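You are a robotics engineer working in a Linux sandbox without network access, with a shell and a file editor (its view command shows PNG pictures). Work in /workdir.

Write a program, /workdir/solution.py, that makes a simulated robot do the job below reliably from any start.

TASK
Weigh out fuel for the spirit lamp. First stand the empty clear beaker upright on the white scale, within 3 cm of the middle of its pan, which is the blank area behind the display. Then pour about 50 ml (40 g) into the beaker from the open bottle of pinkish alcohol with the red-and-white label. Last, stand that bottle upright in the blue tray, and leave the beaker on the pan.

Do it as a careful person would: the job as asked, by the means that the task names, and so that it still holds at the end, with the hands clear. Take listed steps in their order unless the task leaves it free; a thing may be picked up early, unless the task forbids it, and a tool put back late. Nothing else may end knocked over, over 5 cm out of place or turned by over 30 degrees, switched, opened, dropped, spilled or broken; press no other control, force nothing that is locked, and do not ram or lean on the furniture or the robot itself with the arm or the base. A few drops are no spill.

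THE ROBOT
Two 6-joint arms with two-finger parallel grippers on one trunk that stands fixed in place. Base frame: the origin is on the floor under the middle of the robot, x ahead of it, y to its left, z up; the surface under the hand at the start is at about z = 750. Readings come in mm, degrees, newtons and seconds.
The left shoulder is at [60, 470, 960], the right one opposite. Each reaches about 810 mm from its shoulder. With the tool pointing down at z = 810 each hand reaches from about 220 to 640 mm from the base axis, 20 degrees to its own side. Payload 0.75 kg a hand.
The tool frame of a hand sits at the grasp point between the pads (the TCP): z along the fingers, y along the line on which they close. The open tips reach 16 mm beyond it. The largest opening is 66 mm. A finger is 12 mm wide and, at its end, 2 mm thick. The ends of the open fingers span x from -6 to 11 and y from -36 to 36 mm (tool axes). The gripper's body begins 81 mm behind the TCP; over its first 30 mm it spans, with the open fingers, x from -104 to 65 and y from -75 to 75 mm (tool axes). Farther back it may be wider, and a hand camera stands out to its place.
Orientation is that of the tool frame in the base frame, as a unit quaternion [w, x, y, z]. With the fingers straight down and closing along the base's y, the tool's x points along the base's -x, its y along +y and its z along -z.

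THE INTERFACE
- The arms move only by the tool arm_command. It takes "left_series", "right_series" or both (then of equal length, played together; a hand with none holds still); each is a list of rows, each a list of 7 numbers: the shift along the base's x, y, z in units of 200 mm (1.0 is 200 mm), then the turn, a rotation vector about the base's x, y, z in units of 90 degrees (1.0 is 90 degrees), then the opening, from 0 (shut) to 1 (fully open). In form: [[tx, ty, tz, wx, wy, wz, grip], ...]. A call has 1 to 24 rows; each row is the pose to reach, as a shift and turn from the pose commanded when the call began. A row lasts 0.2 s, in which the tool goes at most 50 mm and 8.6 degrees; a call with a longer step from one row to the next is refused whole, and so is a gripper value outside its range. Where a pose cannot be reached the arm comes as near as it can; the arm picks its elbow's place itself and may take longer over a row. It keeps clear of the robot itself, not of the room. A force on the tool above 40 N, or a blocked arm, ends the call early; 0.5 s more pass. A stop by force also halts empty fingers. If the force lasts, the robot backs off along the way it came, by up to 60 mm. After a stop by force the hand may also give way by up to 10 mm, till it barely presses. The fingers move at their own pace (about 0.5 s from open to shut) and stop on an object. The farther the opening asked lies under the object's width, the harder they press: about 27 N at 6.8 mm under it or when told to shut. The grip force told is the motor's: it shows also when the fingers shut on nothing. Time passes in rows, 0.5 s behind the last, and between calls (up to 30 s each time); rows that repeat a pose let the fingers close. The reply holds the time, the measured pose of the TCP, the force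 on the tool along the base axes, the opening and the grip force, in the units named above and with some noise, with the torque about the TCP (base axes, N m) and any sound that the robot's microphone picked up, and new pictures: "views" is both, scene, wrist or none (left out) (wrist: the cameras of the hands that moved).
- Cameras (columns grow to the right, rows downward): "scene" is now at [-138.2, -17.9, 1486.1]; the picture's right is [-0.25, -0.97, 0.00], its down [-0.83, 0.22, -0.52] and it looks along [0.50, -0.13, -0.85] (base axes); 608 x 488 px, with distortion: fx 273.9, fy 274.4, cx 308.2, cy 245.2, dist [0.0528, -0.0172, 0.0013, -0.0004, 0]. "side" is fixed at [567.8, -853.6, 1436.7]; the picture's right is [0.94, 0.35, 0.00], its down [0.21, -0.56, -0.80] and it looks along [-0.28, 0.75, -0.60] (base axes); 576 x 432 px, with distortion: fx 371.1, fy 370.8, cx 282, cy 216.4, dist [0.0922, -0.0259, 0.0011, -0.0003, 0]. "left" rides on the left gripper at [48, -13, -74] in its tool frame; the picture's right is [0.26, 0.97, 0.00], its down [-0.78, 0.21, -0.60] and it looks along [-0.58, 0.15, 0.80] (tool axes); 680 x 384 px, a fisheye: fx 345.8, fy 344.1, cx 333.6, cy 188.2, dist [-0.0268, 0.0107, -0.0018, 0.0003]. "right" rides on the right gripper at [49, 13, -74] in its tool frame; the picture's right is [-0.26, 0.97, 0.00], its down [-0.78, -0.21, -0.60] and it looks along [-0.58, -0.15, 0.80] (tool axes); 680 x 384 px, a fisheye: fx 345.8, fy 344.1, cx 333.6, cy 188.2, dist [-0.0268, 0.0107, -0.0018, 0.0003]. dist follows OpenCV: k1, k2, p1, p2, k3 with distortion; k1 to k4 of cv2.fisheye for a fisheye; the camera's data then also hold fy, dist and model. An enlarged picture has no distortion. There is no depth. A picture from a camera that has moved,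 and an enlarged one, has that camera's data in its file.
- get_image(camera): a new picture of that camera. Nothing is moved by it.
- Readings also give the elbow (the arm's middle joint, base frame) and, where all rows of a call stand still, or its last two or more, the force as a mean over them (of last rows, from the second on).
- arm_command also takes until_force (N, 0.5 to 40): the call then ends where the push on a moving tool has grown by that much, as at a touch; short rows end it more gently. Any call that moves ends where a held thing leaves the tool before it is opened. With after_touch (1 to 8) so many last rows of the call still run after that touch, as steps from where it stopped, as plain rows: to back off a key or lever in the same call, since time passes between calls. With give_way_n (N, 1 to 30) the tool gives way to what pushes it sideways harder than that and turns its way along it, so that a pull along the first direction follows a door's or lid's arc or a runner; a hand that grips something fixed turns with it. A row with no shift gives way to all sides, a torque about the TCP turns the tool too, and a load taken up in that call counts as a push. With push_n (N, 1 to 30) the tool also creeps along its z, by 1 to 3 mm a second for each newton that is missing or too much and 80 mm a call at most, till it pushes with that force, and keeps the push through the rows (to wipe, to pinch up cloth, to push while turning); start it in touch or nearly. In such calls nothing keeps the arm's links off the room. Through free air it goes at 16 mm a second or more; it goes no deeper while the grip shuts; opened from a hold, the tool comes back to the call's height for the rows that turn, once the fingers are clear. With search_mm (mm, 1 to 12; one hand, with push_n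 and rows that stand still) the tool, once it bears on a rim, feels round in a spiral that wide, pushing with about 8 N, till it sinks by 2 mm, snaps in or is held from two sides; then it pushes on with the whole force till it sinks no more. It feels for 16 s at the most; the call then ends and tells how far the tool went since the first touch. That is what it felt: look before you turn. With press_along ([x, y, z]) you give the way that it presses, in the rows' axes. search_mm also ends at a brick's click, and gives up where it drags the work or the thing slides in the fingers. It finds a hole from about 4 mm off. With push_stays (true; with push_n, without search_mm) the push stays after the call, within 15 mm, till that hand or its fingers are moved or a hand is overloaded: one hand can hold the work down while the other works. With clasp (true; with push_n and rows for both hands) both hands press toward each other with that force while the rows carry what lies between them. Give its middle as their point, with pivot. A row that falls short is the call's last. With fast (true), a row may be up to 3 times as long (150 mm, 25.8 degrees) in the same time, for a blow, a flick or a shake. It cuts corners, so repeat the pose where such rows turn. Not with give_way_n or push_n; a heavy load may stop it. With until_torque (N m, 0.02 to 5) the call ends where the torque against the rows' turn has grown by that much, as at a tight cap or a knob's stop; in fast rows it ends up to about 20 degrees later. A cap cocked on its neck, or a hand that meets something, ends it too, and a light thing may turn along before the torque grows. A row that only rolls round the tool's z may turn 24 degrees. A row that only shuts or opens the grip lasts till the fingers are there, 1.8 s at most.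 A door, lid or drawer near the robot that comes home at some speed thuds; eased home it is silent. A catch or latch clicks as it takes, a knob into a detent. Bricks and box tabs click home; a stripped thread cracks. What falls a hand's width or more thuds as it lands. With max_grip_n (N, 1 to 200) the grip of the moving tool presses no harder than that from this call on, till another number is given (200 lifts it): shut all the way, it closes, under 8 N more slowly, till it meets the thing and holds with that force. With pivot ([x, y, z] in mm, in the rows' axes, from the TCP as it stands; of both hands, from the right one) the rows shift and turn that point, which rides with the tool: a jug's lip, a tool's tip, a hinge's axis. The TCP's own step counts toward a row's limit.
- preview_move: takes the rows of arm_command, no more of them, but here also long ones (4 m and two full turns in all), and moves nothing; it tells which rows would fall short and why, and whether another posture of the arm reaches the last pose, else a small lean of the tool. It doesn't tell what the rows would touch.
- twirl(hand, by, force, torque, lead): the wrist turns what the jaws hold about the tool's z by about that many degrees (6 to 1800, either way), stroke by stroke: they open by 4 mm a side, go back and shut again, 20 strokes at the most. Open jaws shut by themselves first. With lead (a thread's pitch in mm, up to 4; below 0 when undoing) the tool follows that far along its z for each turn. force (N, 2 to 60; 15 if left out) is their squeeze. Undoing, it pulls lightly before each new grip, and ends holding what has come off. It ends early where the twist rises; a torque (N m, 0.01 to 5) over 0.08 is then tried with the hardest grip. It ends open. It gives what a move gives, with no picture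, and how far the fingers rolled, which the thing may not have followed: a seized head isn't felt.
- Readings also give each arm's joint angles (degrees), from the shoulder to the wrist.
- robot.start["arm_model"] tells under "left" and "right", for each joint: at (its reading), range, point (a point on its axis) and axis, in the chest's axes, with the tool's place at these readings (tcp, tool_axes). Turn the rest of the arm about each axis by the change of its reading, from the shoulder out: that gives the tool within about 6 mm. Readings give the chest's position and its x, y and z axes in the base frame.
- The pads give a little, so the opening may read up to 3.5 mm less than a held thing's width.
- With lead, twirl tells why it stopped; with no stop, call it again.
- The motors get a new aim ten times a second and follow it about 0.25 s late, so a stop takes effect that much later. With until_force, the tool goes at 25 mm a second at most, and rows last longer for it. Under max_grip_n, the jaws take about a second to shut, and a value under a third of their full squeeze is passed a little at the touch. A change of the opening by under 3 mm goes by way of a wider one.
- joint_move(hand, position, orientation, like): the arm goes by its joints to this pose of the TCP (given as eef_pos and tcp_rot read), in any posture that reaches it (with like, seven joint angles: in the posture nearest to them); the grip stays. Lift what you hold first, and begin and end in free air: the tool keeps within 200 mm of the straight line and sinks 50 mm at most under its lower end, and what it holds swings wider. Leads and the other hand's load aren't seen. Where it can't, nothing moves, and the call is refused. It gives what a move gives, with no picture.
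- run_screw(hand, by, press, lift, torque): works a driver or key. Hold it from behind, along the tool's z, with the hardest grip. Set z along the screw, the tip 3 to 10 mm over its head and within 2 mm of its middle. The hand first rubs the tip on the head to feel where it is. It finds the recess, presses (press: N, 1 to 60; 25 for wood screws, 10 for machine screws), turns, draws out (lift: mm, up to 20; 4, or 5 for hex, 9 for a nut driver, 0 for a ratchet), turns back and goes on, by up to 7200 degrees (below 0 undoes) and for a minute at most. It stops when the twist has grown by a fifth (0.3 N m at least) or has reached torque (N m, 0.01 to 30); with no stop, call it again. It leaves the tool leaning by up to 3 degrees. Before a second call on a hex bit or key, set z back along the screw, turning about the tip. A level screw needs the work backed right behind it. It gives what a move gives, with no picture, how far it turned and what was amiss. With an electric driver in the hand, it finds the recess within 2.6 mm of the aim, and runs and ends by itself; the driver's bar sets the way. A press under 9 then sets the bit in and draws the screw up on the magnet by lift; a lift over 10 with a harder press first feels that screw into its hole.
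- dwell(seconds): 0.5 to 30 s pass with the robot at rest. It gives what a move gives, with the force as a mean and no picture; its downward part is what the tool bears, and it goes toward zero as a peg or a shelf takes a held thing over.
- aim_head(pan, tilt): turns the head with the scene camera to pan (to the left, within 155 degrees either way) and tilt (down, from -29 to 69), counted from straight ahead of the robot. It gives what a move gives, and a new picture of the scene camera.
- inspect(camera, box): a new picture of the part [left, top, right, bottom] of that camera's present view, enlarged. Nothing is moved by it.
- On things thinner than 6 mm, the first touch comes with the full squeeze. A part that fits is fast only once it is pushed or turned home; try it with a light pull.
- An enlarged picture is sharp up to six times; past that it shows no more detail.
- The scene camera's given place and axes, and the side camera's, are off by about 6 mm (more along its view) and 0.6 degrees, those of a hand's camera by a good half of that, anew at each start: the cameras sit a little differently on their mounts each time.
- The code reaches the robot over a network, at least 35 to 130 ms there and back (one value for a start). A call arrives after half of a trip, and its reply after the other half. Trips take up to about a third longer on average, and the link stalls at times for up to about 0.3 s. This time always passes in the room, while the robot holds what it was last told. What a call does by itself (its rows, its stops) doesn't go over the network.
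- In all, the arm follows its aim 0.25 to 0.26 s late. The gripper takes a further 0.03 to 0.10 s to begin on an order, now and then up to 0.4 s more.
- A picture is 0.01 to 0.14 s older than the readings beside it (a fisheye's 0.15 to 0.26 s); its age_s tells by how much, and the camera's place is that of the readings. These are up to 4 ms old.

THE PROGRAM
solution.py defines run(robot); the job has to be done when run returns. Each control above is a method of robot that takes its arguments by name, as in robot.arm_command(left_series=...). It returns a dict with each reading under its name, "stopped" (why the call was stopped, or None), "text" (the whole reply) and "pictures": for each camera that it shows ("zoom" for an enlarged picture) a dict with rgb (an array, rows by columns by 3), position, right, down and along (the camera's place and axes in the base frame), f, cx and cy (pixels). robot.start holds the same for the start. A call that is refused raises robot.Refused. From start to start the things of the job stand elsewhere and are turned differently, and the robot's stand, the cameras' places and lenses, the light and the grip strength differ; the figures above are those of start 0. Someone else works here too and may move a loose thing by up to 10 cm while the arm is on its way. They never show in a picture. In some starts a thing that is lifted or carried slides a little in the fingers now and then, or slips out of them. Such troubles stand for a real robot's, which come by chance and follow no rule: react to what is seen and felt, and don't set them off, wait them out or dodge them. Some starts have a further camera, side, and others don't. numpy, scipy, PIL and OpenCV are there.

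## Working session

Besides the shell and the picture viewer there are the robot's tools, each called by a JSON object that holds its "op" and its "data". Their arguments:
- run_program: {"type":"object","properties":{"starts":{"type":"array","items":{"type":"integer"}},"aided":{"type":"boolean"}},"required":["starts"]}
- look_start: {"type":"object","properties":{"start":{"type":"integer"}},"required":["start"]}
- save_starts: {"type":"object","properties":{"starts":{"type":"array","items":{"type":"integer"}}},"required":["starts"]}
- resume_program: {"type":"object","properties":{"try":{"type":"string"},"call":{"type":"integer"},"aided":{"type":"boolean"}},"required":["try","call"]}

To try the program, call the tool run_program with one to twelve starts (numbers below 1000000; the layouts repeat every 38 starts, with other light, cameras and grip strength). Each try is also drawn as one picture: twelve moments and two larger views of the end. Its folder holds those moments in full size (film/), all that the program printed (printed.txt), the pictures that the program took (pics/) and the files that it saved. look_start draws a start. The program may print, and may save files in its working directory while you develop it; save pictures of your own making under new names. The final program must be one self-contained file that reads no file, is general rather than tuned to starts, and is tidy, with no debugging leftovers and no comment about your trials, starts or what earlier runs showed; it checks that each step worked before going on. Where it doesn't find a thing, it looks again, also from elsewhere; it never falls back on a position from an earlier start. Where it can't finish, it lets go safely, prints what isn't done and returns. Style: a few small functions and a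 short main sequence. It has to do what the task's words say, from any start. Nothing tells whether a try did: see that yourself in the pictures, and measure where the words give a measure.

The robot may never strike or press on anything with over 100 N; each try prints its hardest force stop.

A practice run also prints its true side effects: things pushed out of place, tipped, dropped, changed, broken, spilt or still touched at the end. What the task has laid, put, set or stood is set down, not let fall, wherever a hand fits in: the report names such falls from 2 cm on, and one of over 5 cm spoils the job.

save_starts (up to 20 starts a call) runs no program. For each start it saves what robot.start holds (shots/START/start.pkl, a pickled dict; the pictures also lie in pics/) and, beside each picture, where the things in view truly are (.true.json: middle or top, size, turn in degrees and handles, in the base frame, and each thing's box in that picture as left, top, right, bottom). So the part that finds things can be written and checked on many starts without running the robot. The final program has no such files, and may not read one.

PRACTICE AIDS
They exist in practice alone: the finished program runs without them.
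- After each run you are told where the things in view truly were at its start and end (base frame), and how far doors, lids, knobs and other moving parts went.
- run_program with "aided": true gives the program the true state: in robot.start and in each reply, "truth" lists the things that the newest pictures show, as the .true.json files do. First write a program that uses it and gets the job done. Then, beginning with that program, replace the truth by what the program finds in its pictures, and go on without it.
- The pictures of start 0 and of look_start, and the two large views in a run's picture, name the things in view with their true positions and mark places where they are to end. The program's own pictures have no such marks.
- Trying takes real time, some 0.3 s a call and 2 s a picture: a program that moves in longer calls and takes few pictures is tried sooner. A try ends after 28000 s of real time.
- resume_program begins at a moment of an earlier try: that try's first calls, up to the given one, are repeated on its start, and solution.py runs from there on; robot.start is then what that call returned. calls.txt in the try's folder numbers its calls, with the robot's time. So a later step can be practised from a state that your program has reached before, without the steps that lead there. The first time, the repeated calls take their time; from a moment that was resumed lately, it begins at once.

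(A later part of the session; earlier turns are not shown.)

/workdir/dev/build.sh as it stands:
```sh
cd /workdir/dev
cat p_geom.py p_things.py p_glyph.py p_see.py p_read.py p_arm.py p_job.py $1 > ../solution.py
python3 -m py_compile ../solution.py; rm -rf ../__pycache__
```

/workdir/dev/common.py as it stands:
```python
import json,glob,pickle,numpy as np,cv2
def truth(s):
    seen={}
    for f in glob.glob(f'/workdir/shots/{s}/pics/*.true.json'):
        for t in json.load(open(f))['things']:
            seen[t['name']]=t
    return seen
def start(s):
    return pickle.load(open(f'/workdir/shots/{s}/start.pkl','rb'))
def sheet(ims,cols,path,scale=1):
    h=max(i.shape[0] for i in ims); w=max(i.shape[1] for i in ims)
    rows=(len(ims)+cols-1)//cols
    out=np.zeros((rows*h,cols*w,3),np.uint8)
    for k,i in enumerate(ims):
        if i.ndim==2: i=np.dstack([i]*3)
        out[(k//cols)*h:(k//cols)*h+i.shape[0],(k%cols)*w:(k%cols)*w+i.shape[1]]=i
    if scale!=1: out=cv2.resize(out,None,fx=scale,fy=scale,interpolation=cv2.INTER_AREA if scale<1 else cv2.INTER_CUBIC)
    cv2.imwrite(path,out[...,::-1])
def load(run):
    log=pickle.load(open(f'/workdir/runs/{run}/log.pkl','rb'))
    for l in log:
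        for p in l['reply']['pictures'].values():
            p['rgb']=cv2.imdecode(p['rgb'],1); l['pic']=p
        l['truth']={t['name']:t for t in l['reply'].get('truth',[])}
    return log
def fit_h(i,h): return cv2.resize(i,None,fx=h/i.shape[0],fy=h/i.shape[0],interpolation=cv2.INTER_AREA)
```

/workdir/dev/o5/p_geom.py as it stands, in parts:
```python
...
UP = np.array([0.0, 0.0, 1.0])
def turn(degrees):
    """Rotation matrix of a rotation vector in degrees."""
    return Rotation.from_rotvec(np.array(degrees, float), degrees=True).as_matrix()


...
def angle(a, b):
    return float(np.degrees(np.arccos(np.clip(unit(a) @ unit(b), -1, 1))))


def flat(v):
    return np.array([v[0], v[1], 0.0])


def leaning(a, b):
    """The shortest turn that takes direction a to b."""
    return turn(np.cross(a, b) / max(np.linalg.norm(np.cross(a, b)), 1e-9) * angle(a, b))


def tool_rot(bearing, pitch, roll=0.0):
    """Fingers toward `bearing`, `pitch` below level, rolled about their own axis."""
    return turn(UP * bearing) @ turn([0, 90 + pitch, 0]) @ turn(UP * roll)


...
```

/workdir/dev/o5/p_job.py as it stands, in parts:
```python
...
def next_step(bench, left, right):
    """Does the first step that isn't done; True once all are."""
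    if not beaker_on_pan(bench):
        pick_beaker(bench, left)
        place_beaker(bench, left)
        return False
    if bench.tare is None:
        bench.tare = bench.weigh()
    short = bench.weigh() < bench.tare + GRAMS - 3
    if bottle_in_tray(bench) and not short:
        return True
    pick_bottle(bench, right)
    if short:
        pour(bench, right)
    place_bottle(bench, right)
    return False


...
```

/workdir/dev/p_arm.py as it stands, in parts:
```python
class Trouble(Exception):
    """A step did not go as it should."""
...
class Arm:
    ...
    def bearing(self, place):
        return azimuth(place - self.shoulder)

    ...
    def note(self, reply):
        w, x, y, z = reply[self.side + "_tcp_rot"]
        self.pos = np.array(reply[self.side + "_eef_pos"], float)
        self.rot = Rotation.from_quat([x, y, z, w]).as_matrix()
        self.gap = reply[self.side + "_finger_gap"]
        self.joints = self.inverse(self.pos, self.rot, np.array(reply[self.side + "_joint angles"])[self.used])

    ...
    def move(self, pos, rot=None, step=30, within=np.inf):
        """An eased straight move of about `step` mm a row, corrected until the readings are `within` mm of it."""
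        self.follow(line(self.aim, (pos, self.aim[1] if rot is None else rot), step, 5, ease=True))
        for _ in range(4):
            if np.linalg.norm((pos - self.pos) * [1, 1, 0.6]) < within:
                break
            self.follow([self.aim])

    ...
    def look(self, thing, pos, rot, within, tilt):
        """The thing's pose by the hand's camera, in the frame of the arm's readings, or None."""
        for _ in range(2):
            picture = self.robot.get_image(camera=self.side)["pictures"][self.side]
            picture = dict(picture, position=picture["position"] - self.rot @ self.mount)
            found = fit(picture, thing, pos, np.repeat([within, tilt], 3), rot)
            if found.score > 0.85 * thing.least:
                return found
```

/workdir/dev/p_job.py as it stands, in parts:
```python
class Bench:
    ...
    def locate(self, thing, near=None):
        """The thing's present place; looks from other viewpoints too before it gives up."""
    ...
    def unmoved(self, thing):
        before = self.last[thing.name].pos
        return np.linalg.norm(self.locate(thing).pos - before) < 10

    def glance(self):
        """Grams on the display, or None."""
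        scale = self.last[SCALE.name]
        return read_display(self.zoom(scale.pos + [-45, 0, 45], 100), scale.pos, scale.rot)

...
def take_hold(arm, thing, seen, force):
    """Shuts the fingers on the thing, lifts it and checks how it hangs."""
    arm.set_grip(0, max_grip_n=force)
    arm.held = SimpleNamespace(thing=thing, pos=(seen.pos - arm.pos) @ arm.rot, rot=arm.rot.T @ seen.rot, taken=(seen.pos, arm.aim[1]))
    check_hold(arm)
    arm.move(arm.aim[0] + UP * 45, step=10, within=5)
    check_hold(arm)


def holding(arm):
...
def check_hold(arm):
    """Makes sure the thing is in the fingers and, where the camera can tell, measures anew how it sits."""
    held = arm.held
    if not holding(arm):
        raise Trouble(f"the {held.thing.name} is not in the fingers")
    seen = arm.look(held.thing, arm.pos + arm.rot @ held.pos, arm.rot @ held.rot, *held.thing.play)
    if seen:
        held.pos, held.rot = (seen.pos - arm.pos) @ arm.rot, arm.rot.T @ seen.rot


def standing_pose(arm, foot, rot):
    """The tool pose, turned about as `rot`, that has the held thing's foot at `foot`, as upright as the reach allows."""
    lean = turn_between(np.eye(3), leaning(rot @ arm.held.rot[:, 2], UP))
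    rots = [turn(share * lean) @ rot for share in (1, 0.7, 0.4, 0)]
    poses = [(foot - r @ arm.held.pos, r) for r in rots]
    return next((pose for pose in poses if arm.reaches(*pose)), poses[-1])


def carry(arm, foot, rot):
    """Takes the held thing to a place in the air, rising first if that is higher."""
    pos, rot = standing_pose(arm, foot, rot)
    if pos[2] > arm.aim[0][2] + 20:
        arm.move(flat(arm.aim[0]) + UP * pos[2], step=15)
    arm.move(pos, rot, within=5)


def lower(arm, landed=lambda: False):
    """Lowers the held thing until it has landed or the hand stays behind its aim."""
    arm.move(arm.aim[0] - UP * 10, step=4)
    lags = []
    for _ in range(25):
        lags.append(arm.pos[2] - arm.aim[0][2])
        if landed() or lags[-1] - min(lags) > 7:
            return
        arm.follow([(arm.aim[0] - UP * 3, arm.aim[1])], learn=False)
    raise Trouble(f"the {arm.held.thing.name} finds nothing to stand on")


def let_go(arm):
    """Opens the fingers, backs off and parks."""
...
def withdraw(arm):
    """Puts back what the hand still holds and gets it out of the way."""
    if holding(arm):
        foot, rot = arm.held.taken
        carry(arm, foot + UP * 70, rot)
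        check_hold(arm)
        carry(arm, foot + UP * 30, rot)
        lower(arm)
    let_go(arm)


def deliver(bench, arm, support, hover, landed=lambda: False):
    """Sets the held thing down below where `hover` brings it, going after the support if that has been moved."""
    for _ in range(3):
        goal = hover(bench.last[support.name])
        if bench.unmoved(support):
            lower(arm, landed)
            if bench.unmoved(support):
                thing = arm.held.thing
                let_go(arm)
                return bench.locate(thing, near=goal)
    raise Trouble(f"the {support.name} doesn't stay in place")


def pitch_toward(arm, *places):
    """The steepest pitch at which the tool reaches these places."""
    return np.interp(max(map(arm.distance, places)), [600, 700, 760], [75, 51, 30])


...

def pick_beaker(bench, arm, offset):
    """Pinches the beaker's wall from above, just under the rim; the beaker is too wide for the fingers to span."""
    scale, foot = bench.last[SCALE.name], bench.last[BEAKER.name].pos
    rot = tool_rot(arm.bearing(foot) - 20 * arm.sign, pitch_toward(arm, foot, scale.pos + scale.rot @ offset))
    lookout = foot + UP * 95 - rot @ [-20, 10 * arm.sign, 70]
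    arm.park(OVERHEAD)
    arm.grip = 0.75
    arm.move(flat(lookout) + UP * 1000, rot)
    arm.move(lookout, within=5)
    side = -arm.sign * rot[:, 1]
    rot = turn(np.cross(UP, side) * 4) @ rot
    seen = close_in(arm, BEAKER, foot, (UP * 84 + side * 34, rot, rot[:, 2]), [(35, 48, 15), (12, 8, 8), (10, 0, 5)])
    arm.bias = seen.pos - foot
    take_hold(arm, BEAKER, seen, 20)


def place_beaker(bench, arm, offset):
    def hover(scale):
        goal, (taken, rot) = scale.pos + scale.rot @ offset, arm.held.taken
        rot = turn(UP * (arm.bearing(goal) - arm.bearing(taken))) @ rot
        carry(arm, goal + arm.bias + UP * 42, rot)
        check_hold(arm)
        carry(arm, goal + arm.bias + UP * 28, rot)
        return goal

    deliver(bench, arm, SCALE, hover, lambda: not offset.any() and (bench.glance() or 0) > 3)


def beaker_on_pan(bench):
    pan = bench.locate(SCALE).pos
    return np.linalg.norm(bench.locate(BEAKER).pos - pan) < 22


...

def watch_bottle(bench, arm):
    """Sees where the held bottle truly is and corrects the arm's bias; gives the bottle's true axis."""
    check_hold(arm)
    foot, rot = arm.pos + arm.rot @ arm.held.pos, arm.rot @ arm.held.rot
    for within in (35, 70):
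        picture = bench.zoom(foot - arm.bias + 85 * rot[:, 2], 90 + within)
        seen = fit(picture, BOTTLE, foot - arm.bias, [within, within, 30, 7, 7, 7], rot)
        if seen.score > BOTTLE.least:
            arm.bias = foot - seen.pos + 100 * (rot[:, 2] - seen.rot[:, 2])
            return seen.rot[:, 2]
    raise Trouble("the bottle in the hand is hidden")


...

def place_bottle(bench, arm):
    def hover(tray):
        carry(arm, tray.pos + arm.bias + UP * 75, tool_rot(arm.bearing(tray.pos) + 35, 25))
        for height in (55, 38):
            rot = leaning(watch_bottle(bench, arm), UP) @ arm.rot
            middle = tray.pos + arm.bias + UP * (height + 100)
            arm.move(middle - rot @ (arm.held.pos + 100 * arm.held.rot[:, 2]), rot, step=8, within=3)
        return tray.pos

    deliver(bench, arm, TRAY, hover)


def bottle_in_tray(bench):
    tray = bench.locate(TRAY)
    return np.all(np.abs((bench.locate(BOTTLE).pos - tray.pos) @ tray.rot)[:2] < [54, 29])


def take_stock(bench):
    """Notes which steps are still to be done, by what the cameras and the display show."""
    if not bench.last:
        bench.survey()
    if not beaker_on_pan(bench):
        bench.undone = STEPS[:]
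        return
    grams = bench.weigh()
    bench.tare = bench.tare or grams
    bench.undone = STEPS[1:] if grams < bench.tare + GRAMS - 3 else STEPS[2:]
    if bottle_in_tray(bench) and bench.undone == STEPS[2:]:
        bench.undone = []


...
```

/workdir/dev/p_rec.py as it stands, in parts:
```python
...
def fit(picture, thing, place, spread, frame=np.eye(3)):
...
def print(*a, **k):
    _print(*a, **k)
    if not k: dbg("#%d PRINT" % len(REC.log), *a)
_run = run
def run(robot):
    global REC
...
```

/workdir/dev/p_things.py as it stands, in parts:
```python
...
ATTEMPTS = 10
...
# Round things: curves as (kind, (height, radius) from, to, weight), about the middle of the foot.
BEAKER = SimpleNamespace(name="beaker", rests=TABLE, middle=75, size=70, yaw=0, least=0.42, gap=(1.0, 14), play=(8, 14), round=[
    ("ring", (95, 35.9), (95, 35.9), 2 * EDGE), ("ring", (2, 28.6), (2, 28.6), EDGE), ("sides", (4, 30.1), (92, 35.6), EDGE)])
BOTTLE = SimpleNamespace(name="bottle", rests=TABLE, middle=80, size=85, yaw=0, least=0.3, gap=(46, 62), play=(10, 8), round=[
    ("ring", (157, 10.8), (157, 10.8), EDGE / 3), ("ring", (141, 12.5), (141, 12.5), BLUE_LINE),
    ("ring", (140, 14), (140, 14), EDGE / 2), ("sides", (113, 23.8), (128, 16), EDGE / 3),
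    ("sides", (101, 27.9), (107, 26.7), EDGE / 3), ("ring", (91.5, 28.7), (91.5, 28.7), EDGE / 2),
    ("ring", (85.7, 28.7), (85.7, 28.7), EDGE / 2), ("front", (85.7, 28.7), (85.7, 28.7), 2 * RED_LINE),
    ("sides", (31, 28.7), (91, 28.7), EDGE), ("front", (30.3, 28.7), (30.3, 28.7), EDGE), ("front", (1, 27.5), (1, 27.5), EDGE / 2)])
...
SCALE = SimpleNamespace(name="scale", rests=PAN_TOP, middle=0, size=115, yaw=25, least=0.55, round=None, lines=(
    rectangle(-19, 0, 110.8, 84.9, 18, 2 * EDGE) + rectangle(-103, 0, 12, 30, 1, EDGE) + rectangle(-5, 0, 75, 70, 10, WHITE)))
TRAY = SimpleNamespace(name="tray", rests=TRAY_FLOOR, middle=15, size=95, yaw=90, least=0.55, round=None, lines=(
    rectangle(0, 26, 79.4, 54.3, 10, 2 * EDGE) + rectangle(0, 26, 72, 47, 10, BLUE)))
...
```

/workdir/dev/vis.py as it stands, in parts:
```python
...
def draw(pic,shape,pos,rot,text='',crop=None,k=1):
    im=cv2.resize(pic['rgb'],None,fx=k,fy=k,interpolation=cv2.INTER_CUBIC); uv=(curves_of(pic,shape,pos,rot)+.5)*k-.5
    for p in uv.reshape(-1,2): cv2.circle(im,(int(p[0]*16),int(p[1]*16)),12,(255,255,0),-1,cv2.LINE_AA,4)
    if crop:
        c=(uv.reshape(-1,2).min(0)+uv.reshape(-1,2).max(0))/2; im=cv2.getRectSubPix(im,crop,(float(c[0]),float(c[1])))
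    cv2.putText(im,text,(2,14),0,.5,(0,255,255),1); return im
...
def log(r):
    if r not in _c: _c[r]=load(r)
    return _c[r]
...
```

```bash
cd /workdir/dev; for s in 14 15; do grep -e "fit place_bottle/unmoved" ../runs/012_start$s/trace.txt | head -7 | cut -c6-10,46-130; done; grep "check_hold/look bottle" ../runs/012_start14/trace.txt | awk '$5<0.35' | head -3 | cut -c1-150
cat > t9.py <<'E'
from vis import *
ims=[]
for s,ix in ((14,(0,1,2)),(15,(0,1,2))):
    L=load('012_start%d'%s)[:330]
    pickle.dump(L,open('/tmp/L%d.pkl'%s,'wb'))
    E=[l for l in L if 'fit' in l and l['fit']['thing']=='tray' and 'unmoved' in l['tag'] and l['fit']['spread'][0]==40]
    for i in ix:
        l=E[i]; g=l['fit']; pic=dict(l['pic'],position=g['position'])
        ims.append(fit_h(draw(pic,TRAY,g['pos'],g['rot'],'%d %d %.2f'%(s,l['n'],g['score'])),360))
sheet(ims,3,'/workdir/pics/a.png')
E
python3 t9.py
```

```text
#157 t tray 0.70 [608.8 -88.4 741.9] tilt 0.0 err [-14.2   8.6 -12.1]
#158 t tray 0.69 [612.8 -88.3 737.5] tilt 0.0 err [-10.2   8.7 -16.5]
#159 t tray 0.73 [609.1 -88.3 741.2] tilt 0.0 err [-13.9   8.7 -12.8]
#168 t tray 0.57 [607.8 -88.1 743.3] tilt 0.0 err [-15.2   8.9 -10.7]
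#183 t tray 0.45 [616.6 -93.  744.4] tilt 0.0 err [-6.4  4.  -9.6]
#184 t tray 0.44 [609.1 -88.6 743.3] tilt 0.0 err [-13.9   8.4 -10.7]
#185 t tray 0.31 [318.4  96.3 776.3] tilt 0.0 err [-304.6  193.3   22.3]
#158 t tray 0.67 [ 551.3 -296.1  751.3] tilt 0.0 err [ 1.3 17.9 -2.7]
#159 t tray 0.66 [ 550.6 -295.4  751.9] tilt 0.0 err [ 0.6 18.6 -2.1]
#160 t tray 0.67 [ 551.9 -296.4  750.6] tilt 0.0 err [ 1.9 17.6 -3.4]
#169 t tray 0.50 [ 554.7 -299.3  750.7] tilt 0.0 err [ 4.7 14.7 -3.3]
#170 t tray 0.50 [ 555.8 -299.6  749.5] tilt 0.0 err [ 5.8 14.4 -4.5]
#171 t tray 0.34 [364.5   2.8 776.4] tilt 0.0 err [-185.5  316.8   22.4]
#172 t tray 0.44 [ 495.4 -290.6  775.7] tilt 0.0 err [-54.6  23.4  21.7]
     #322 fit withdraw/check_hold/look bottle 0.33 [326.8 -50.7 817.6] tilt 4.1 err [ 1.6  2.8 -3.6]
     #448 fit withdraw/check_hold/look bottle 0.34 [324.  -48.9 816.5] tilt 6.3 err [ 1.1  3.4 -4. ]
     #613 fit pick_bottle/take_hold/check_hold/look bottle 0.19 [328.9 -47.2 778.5] tilt 8.7 err [ 5.3 12.5  9.6]
```

View /workdir/pics/a.png

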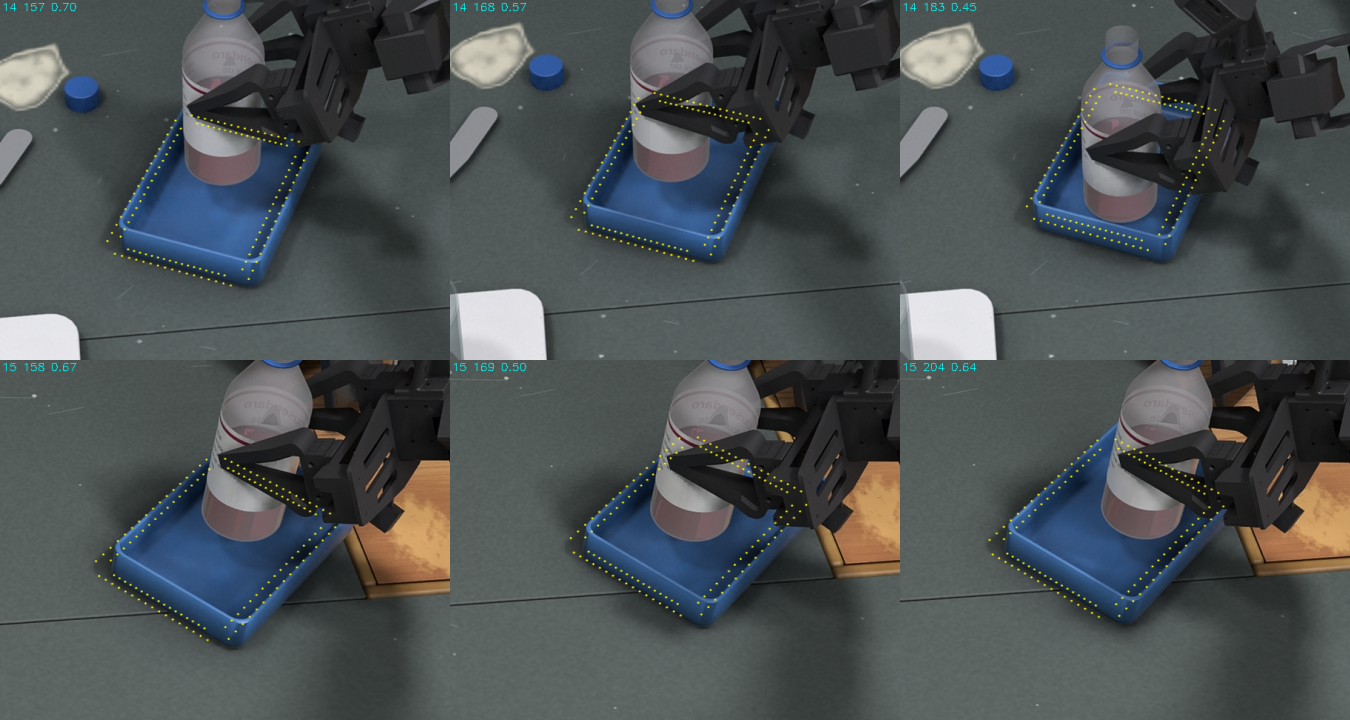

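```bash
cd /workdir/dev; cat > held.py <<'E'
from vis import *
import sys
from scipy.spatial.transform import Rotation
def pose(rep,side):
    w,x,y,z=rep[side+'_tcp_rot']; return np.array(rep[side+'_eef_pos']),Rotation.from_quat([x,y,z,w]).as_matrix()
for r in sys.argv[1:]:
    out=[]; last=None
    for l in pickle.load(open(f'/workdir/runs/{r}/log.pkl','rb')):
        if 'right_eef_pos' in l['reply']: rep=l['reply']
        if l['tag'].endswith('take_hold/set_grip'): out.append('|'); last=None
        if 'fit' in l and l['call']=='get_image' and 'check_hold' in l['tag']:
            side=l['args']['camera']; P,R=pose(rep,side)
            f=l['fit']; v=np.r_[(f['pos']+75*f['rot'][:,2]-P)@R,np.degrees(np.arctan2(*(R.T@-f['rot'][:,2])[[2,0]]))]
            if last is None or np.abs(v-last).max()>2.5 or f['score']<.3: out.append('%s#%d%s%.2f'%(f['thing'][:2],l['n'],str(v.round().astype(int).tolist()).replace(' ',''),f['score']))
            last=v
    print(r,*out)
E
python3 held.py 012_start14 012_start15 012_start9 012_start7 012_start11 012_start5; awk '{n=$1; sub("#","",n); if(n+0>=608 && n+0<=620) print}' ../runs/012_start14/trace.txt | sed -e 's/pick_bottle/pk/;s/place_bottle/pl/;s/take_hold/th/;s/check_hold/ch/;s/\.0,/,/g;s/\.0\]/]/g' | cut -c1-150
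```

```text
012_start14 | be#20[3,32,9,76]0.56 be#22[3,32,10,78]0.51 | bo#72[-2,0,-2,25]0.44 bo#150[3,0,1,26]0.43 bo#217[7,0,2,27]0.44 | bo#259[-1,-1,-3,24]0.43 bo#322[6,-1,-10,30]0.33 | bo#360[1,-1,-3,25]0.42 bo#448[8,-1,-9,29]0.34 | bo#483[0,-1,-3,25]0.44 | bo#610[0,-1,-3,25]0.43 bo#613[5,-3,12,19]0.19 bo#614[4,-4,12,19]0.20 bo#617[5,-2,12,19]0.21 bo#618[5,-2,12,19]0.21 bo#621[4,-3,12,18]0.20 bo#622[4,-3,12,19]0.20 bo#646[5,-2,12,19]0.21 bo#647[5,-1,11,19]0.21 bo#650[5,-2,12,19]0.20 bo#651[4,-3,12,19]0.22 bo#697[6,-4,10,20]0.20 bo#698[6,-3,9,20]0.21 bo#702[6,-3,8,17]0.19 bo#703[3,-3,11,18]0.19 bo#711[4,-3,11,18]0.18 bo#712[5,-3,11,18]0.18 | bo#740[1,0,-2,25]0.44 | bo#865[1,0,-1,25]0.41 bo#867[6,-1,5,17]0.12 bo#868[5,-1,6,18]0.12 bo#872[5,-1,7,18]0.13 bo#873[7,-1,6,20]0.13 bo#876[4,-1,6,17]0.13 bo#877[7,-1,7,20]0.12 bo#899[8,0,6,20]0.13 bo#900[9,0,6,20]0.13 bo#903[8,-1,6,20]0.12 bo#904[6,0,6,16]0.11 bo#951[10,-1,4,20]0.14 bo#952[10,-1,4,20]0.14 bo#955[10,-1,4,20]0.14 bo#956[10,-1,4,20]0.14 bo#963[9,-1,3,19]0.12 bo#964[9,-1,3,19]0.12 | bo#994[-1,-1,-3,25]0.45 bo#999[2,-1,-6,28]0.40 | bo#1118[-1,-1,-2,25]0.45 bo#1124[0,-1,-4,21]0.48 bo#1170[3,-1,-3,19]0.48
012_start15 | be#20[3,33,7,76]0.55 | bo#70[-1,0,-1,25]0.44 | bo#245[0,0,-1,25]0.42 | bo#347[-1,0,-1,25]0.43 | bo#445[0,0,-1,25]0.42 | bo#544[1,0,0,24]0.44 | bo#667[1,0,0,24]0.44 | bo#765[0,0,-1,25]0.43 | bo#865[-1,0,-1,25]0.44 | bo#963[1,0,-1,25]0.45
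012_start9 | be#36[5,33,12,74]0.60 | be#71[5,-33,9,75]0.41 be#75[5,-33,10,79]0.53 | bo#122[1,-1,-2,25]0.44 bo#195[2,-1,-5,23]0.46
012_start7 | be#34[6,31,10,72]0.41 | be#68[2,-34,7,73]0.39 be#72[1,-36,10,74]0.34 be#74[3,-33,9,81]0.40 | bo#124[1,-1,-3,25]0.44
012_start11 | be#20[2,32,8,75]0.52 | be#55[2,-33,10,74]0.49 | bo#109[2,0,-2,25]0.48
012_start5 | be#35[3,33,8,75]0.55 | bo#84[-1,-1,-1,25]0.43 bo#89[2,-1,-4,25]0.42 bo#95[6,-1,-3,26]0.43
#608 606.2 [pk/close_in/move] r [323.3, -41.7, 820.3] off [ 0.8  0.4 -0.4] gap 66.0 Fz 6.9 TRUE [324, -47, 829] tilt 0 foot 750.0 
#609 607.4 [pk/th/set_grip] r [323.4, -41.2, 820.4] off [ 0.9  0.9 -0.3] gap 52.1 Fz 7.1 TRUE [323, -47, 829] tilt 0 foot 750.0 
     #610 fit pk/th/ch/look bottle 0.43 [325.3 -46.9 746.7] tilt 2.9 err [ 0.   3.5 -3.4]
#611 611.1 [pk/th/move] r [318.9, -43.9, 859.5] off [-3.6 -1.8 -6.2] gap 52.1 Fz -9.4 TRUE [319, -48, 844] tilt 2 foot 764.0 
#612 611.8 [pk/th/move] r [320.5, -43.4, 862] off [-2.  -1.3 -3.7] gap 52.1 Fz -9.3 TRUE [321, -48, 847] tilt 2 foot 766.0 
     #613 fit pk/th/ch/look bottle 0.19 [328.9 -47.2 778.5] tilt 8.7 err [ 5.3 12.5  9.6]
     #614 fit pk/th/ch/look bottle 0.20 [330.6 -47.7 779.5] tilt 9.3 err [ 5.2 11.6  9.5]
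#615 615.6 [pl/hover/carry/move] r [323.9, -41.9, 897.4] off [ 1.4  0.2 -1.3] gap 52.1 Fz -11.6 TRUE [323, -46, 882] tilt 3 foot 801.0 
#616 618.4 [pl/hover/carry/move] r [624.2, -90.7, 892] off [-1.8 -0.7 -6.7] gap 52.1 Fz 1.8 TRUE [618, -95, 876] tilt 5 foot 794.0 
     #617 fit pl/hover/watch_bottle/ch/look bottle 0.21 [620.7 -88.5 808.2] tilt 7.5 err [11.5 11.9 10.5]
     #618 fit pl/hover/watch_bottle/ch/look bottle 0.21 [621.1 -88.  808.3] tilt 7.5 err [11.  12.2 10.6]
     #619 fit pl/hover/watch_bottle bottle 0.56 [617.5 -91.6 795.2] tilt 4.9 err [ 1.5 -2.7 -2.1]
#620 623.0 [pl/hover/move] r [626, -92.9, 902.7] off [-0.1 -0.6 -3.4] gap 52.1 Fz -9.7 TRUE [620, -99, 886] tilt 0 foot 807.0 
```

```bash
cd /workdir/dev; cat > t9.py <<'E'
from vis import *
L=pickle.load(open('/workdir/runs/012_start14/log.pkl','rb')); ims=[]
for n in (613,867,955):
    l=L[n-1]; p=list(l['reply']['pictures'].values())[0]; f=l['fit']; pic=dict(p,rgb=cv2.imdecode(p['rgb'],1),position=f['position'])
    for w in (25,35):
        g=fit(pic,BOTTLE,f['place']-UP*10,[w,w,w,12,12,12],f['frame'])
        print(n,w,'%.2f'%g.score,g.pos-f['place'],angle(g.rot[:,2],f['frame'][:,2]))
    ims.append(draw(pic,BOTTLE,g.pos,g.rot,'%d %.2f'%(n,g.score))[:,120:580])
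sheet(ims,3,'/workdir/pics/a.png')
E
python3 t9.py;  grep -E "^#86[4-9]" ../runs/012_start14/trace.txt | cut -c1-170
```

```text
613 25 0.44 [  6.6   8.3 -23.1] 5.240997712301598
613 35 0.44 [  5.    6.4 -22.4] 3.592043041839901
867 25 0.47 [  2.1   1.5 -32. ] 1.5872612017065497
867 35 0.47 [  2.2   1.5 -32. ] 1.5881676279018933
955 25 0.45 [  0.6  -0.5 -31.8] 1.6289005985453249
955 35 0.45 [  0.6  -0.5 -31.8] 1.6494829985820634
#864 855.8 [pick_bottle/take_hold/set_grip] r [321.5, -33.2, 821.7] off [ 0.4 -0.1  0.6] gap 52.5 Fz 7.7 TRUE [322.0, -38.0, 829.0] tilt 0 foot 750.0 
#866 858.4 [pick_bottle/take_hold/move] r [318.5, -32.0, 863.5] off [-2.6  1.1 -2.6] gap 52.8 Fz -12.1 TRUE [318.0, -35.0, 839.0] tilt 1 foot 760.0 
#869 862.5 [place_bottle/hover/carry/move] r [320.2, -32.8, 900.4] off [-0.9  0.3 -0. ] gap 52.8 Fz -11.1 TRUE [319.0, -36.0, 876.0] tilt 1 foot 797.0 
```

View /workdir/pics/a.png

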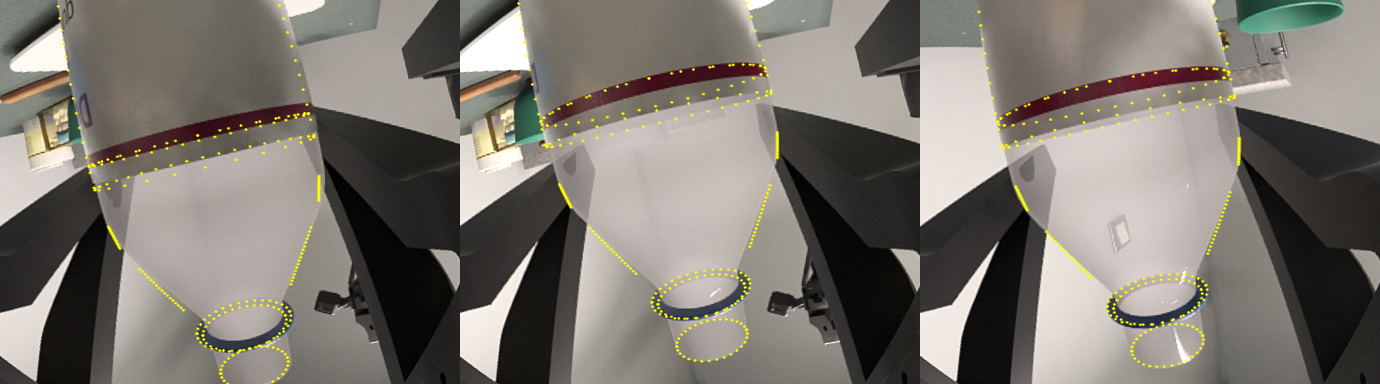

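```bash
cd /workdir/dev; for s in 7 9; do grep -E "^#.*place_beaker" ../runs/012_start$s/trace.txt | head -17 | tail -$((s==7?14:7)) | sed -e 's/place_beaker/pl/;s/\.0,/,/g;s/\.0\]/]/g' | cut -d' ' -f1,3,7- | cut -c1-130; echo; done; grep -E "^#.*place_bottle/(lower|let_go)" ../runs/012_start7/trace.txt | tail -10 | head -8| sed -e 's/place_bottle/pl/;s/\.0,/,/g;s/\.0\]/]/g' | cut -d' ' -f1,3,7- | cut -c1-130
```

```text
#42 [pl/lower] 853.7] off [ 0.9  1.1 -0.7] gap 3.6 Fz 5.0 TRUE [372, 58, 812] tilt 3 foot 762.0 
#43 [pl/lower] 851.4] off [ 0.  0. -0.] gap 3.6 Fz 5.3 TRUE [371, 57, 809] tilt 3 foot 759.0 
#44 [pl/lower] 847.5] off [ 0.3  0.1 -0.9] gap 3.6 Fz 5.7 TRUE [371, 57, 805] tilt 3 foot 756.0 
#45 [pl/lower] 844.5] off [ 0.6  0.2 -0.9] gap 3.6 Fz 5.2 TRUE [372, 57, 802] tilt 3 foot 752.0 
#46 [pl/lower] 842.1] off [ 0.9 -0.1 -0.3] gap 3.6 Fz 6.1 TRUE [372, 57, 800] tilt 3 foot 750.0 
#47 [pl/lower] 841] off [ 1.4 -0.1  1.6] gap 3.6 Fz 5.4 TRUE [373, 57, 799] tilt 2 foot 749.0 
#48 [pl/lower] 840.6] off [ 1.9 -1.   4.2] gap 3.6 Fz 8.7 TRUE [373, 56, 799] tilt 2 foot 749.0 
#49 [pl/lower] 840.1] off [ 2.4 -1.7  6.7] gap 3.6 Fz 10.6 TRUE [374, 55, 798] tilt 2 foot 750.0 
#51 [pl/let_go/set_grip] 840.2] off [ 2.3 -1.9  6.8] gap 66.0 Fz 0.9 TRUE [374, 56, 798] tilt 0 foot 750.0 
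#52 [pl/let_go/move] 920] off [0.6 0.8 0.3] gap 66.0 Fz -8.5 TRUE [374, 56, 798] tilt 0 foot 750.0 
#53 [pl/let_go/move] 1020.2] off [0.7 1.2 0.2] gap 66.0 Fz -7.9 TRUE [374, 56, 798] tilt 0 foot 750.0 
#54 [pl/let_go/park] 1109.8] off [  3.  414.2  89.8] gap 66.0 Fz 6.1 TRUE [374, 56, 798] tilt 0 foot 750.0 
#73 [pl/hover/carry/move] 894] off [2.8 0.6 5.1] gap 2.1 Fz -2.2 TRUE [472, -94, 863] tilt 12 foot 807.0 
#75 [pl/hover/carry/move] 874.7] off [-1.1 -1.  -0.9] gap 2.1 Fz -1.0 TRUE [467, -97, 841] tilt 4 foot 791.0 

#51 [pl/lower] 838.3] off [ 0.5 -0.5  4. ] gap 3.6 Fz 9.8 TRUE [315, 1, 799] tilt 2 foot 749.0 
#52 [pl/lower] 838.3] off [ 1. -2.  7.] gap 3.6 Fz 13.4 TRUE [315, -1, 799] tilt 3 foot 749.0 
#54 [pl/let_go/set_grip] 828.8] off [ 0.1  0.9 -2.5] gap 65.9 Fz 1.9 TRUE [317, -1, 798] tilt 0 foot 750.0 
#55 [pl/let_go/move] 918.5] off [ 0.8  0.3 -0.2] gap 65.9 Fz -8.9 TRUE [317, -1, 798] tilt 0 foot 750.0 
#56 [pl/let_go/move] 1021.3] off [ 0.5 -0.4  1.3] gap 65.9 Fz -8.5 TRUE [317, -1, 798] tilt 0 foot 750.0 
#57 [pl/let_go/park] 1109.4] off [ 56.3 451.7  89.4] gap 65.9 Fz 6.0 TRUE [317, -1, 798] tilt 0 foot 750.0 
#74 [pl/hover/carry/move] 888.7] off [ 0.5  0.2 -0.5] gap 3.0 Fz -3.1 TRUE [421, -139, 855] tilt 7 foot 802.0 

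#210 [pl/lower] 826] off [ 0.4 -0.7 -1. ] gap 52.0 Fz 5.8 TRUE [597, -401, 841] tilt 2 foot 760.0 
#211 [pl/lower] 825.2] off [ 1.3 -0.8  1.2] gap 52.0 Fz 5.7 TRUE [598, -402, 840] tilt 2 foot 760.0 
#212 [pl/lower] 821.8] off [ 1.7 -1.2  0.8] gap 52.0 Fz 4.9 TRUE [598, -402, 837] tilt 2 foot 757.0 
#213 [pl/lower] 818.4] off [0.6 0.1 0.4] gap 52.0 Fz 5.9 TRUE [597, -401, 833] tilt 1 foot 754.0 
#214 [pl/lower] 818.7] off [ 3.5 -0.4  3.7] gap 52.0 Fz 5.6 TRUE [600, -402, 834] tilt 2 foot 754.0 
#215 [pl/lower] 818.8] off [ 3.6 -0.7  6.8] gap 52.0 Fz 9.0 TRUE [600, -402, 834] tilt 2 foot 753.0 
#217 [pl/let_go/set_grip] 810.4] off [-0.6  0.  -1.6] gap 66.0 Fz 2.1 TRUE [603, -403, 833] tilt 0 foot 754.0 
#218 [pl/let_go/move] 867.5] off [-0.3  1.   2.9] gap 66.0 Fz -9.6 TRUE [603, -403, 833] tilt 0 foot 754.0 
```

```bash
cd /workdir/runs; for d in 011_start* 012_start*; do echo -n "$d: "; grep -E "^#.*(pick|place)_beaker" $d/trace.txt | grep -oE "\] [lr] |gap [-0-9.]+" | paste - - | awk '$4<15{k=$2 $4; if(k!=p) printf "%s ", k; p=k}'; echo; done; awk '{n=$1; sub("#","",n); if(n+0>=62 && n+0<=75) print}' 012_start7/trace.txt | grep -v locate | sed -e 's/pick_beaker/pk/;s/place_beaker/pl/;s/take_hold/th/;s/check_hold/ch/;s/\.0,/,/g;s/\.0\]/]/g' | cut -c1-150
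```

```text
011_start1: l5.9 l5.6 l6.2 
011_start11: l0.0 l7.6 l5.5 
011_start12: l5.0 
011_start2: l6.0 l5.8 
011_start4: l0.0 l3.8 
011_start6: l3.6 
011_start7: l7.3 l6.2 l6.0 
011_start9: l7.8 l4.4 l6.7 l6.5 
012_start11: l2.9 r3.6 r3.8 r3.6 r3.8 
012_start14: l3.6 l3.3 
012_start15: l3.6 
012_start5: l3.8 l3.6 
012_start7: l3.6 r2.6 r2.1 
012_start9: l3.6 r3.4 r3.0 
#62 73.6 [pk/close_in/move] r [341.4, 40.2, 867.3] off [-0.3 -0.8 -3.3] gap 49.9 Fz -2.1 TRUE [374, 56, 798] tilt 0 foot 750.0 
     #63 fit pk/close_in/look beaker 0.45 [377.3  41.7 743.8] tilt 3.5 err [  3.9 -11.4  -6.8]
#64 75.7 [pk/close_in/move] r [345.6, 51.4, 834.2] off [ 1.5  0.1 -1.3] gap 49.9 Fz 2.2 TRUE [374, 56, 798] tilt 0 foot 750.0 
     #65 fit pk/close_in/look beaker 0.49 [378.2  43.6 746.3] tilt 3.3 err [ 5.  -9.8 -4.3]
#66 77.2 [pk/close_in/move] r [345, 54.3, 830] off [-1.2 -0.2 -0.4] gap 49.9 Fz 2.5 TRUE [374, 56, 798] tilt 0 foot 750.0 
     #67 MOVED pk/th/set_grip water beaker [374, 56, 798] [376, 58, 800] tilt 5
#67 79.9 [pk/th/set_grip] r [345.9, 56.3, 829.7] off [-0.3  1.8 -0.7] gap 2.6 Fz 0.9 TRUE [376, 58, 800] tilt 5 foot 749.0 
     #68 fit pk/th/ch/look beaker 0.39 [383.2  45.2 749.4] tilt 4.7 err [ 4.9 -9.6 -3.2]
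#69 82.1 [pk/th/move] r [345.2, 51.7, 866.7] off [-1.  -2.8 -8.7] gap 2.6 Fz -9.5 TRUE [375, 53, 837] tilt 4 foot 785.0 
#70 82.9 [pk/th/move] r [345.7, 54.6, 873.3] off [-0.5  0.1 -2.1] gap 2.6 Fz -8.5 TRUE [375, 56, 844] tilt 4 foot 793.0 
     #71 fit pk/th/ch/look beaker 0.36 [382.6  42.7 793. ] tilt 5.2 err [ 5.4 -9.6 -3.7]
     #72 fit pk/th/ch/look beaker 0.34 [385.   44.7 790.3] tilt 4.2 err [ 8.3 -8.3 -7.4]
#73 85.9 [pl/hover/carry/move] r [441.3, -89.8, 894] off [2.8 0.6 5.1] gap 2.1 Fz -2.2 TRUE [472, -94, 863] tilt 12 foot 807.0 
     #74 fit pl/hover/ch/look beaker 0.40 [474.4 -93.  810.8] tilt 8.6 err [ 0.3 -5.8 -6.2]
#75 87.5 [pl/hover/carry/move] r [438.7, -90.3, 874.7] off [-1.1 -1.  -0.9] gap 2.1 Fz -1.0 TRUE [467, -97, 841] tilt 4 foot 791.0 
```

```bash
cd /workdir/dev; cat > ed.py <<'E'
def sub(s,a,b):
    assert s.count(a)==1,(s.count(a),a); return s.replace(a,b)
def block(s,a,b,new):
    i=s.index(a); j=s.index(b,i) if b else len(s); return s[:i]+new+s[j:]
E
python3 - <<'E'
from ed import *
s=open('p_things.py').read()
s=sub(s,'gap=(1.0, 14), play=(8, 14),','gap=(0.5, 14), play=[(8, 14)], top_grip=99,')
s=sub(s,'gap=(46, 62), play=(10, 8),','gap=(40, 62), play=[(10, 8), (35, 12)], top_grip=93,')
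open('p_things.py','w').write(s)
s=open('p_job.py').read()
s=sub(s,'''    arm.move(arm.aim[0] + UP * 45, step=10, within=5)
    check_hold(arm)
''','''    arm.move(arm.aim[0] + UP * 45, step=10, within=5)
    check_hold(arm)
    check_slide(arm)
''')
s=block(s,'    seen = arm.look(held.thing','def standing_pose','''    for within, tilt in held.thing.play:
        seen = arm.look(held.thing, arm.pos + arm.rot @ held.pos, arm.rot @ held.rot, within, tilt)
        if seen:
            held.pos, held.rot = (seen.pos - arm.pos) @ arm.rot, arm.rot.T @ seen.rot
            return


def check_slide(arm):
    if -arm.held.pos @ arm.held.rot[:, 2] > arm.held.thing.top_grip:
        raise Trouble(f"the {arm.held.thing.name} has slid down in the fingers")


''')
s=sub(s,"arm.move(arm.aim[0] - UP * 10, step=4)","arm.move(arm.aim[0] - UP * 7, step=4)")
s=sub(s,'''        carry(arm, foot + UP * 70, rot)
        check_hold(arm)
        carry(arm, foot + UP * 30, rot)
        lower(arm)
''','''        if np.linalg.norm(flat(arm.pos + arm.rot @ arm.held.pos - foot)) > 25:
            carry(arm, foot + UP * 70, rot)
            check_hold(arm)
            carry(arm, foot + UP * 30, rot)
        lower(arm)
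''')
s=block(s,'def deliver(','def pitch_toward','''def carry_over(bench, arm, support, offset, rot):
    """Brings the held thing to a place given on the support's axes, going after the support if it has been moved."""
    for _ in range(3):
        place = bench.last[support.name].pos + bench.last[support.name].rot @ offset
        carry(arm, place + arm.bias, rot)
        if bench.unmoved(support):
            return place
    raise Trouble(f"the {support.name} doesn't stay in place")


''')
s=block(s,'def place_beaker(','def beaker_on_pan','''def place_beaker(bench, arm, offset):
    """Stands the beaker on the pan, lowering it until the display answers, or on the table beside the scale."""
    scale, (taken, rot) = bench.last[SCALE.name], arm.held.taken
    rot = turn(UP * (arm.bearing(scale.pos + scale.rot @ offset) - arm.bearing(taken))) @ rot
    goal = carry_over(bench, arm, SCALE, offset + UP * 42, rot) - UP * 42
    check_hold(arm)
    carry(arm, goal + arm.bias + UP * 25, rot)
    empty = None if offset.any() else bench.glance()
    lower(arm, lambda: empty is not None and (bench.glance() or 0) > empty + 3)
    let_go(arm)
    bench.locate(BEAKER, near=goal)


''')
s=block(s,'def place_bottle(','def bottle_in_tray','''def place_bottle(bench, arm):
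    """Comes in high enough to leave the tray in view, then sets the bottle upright in its middle."""
    rot = tool_rot(arm.bearing(bench.last[TRAY.name].pos) + 35, 25)
    goal = carry_over(bench, arm, TRAY, UP * 135, rot) - UP * 135
    for height in (55, 36):
        rot = leaning(watch_bottle(bench, arm), UP) @ arm.rot
        middle = goal + arm.bias + UP * (height + 100)
        arm.move(middle - rot @ (arm.held.pos + 100 * arm.held.rot[:, 2]), rot, step=12, within=3)
    lower(arm)
    let_go(arm)
    bench.locate(BOTTLE, near=goal)


''')
s=sub(s,'''    watch_bottle(bench, arm)
    if not beaker_on_pan''','''    watch_bottle(bench, arm)
    check_slide(arm)
    if not beaker_on_pan''')
s=sub(s,"    bench.tare = bench.tare or grams\n","    if bench.tare is None:\n        bench.tare = grams\n")
open('p_job.py','w').write(s)
s=open('p_rec.py').read()
s=sub(s,"_run = run\n","_run, ATTEMPTS = run, 6\n")
open('p_rec.py','w').write(s)
E
sh build.sh p_rec.py; df -h /workdir | tail -1
```

```text
/dev/vda        252G  4.7G   77G   6% /
```

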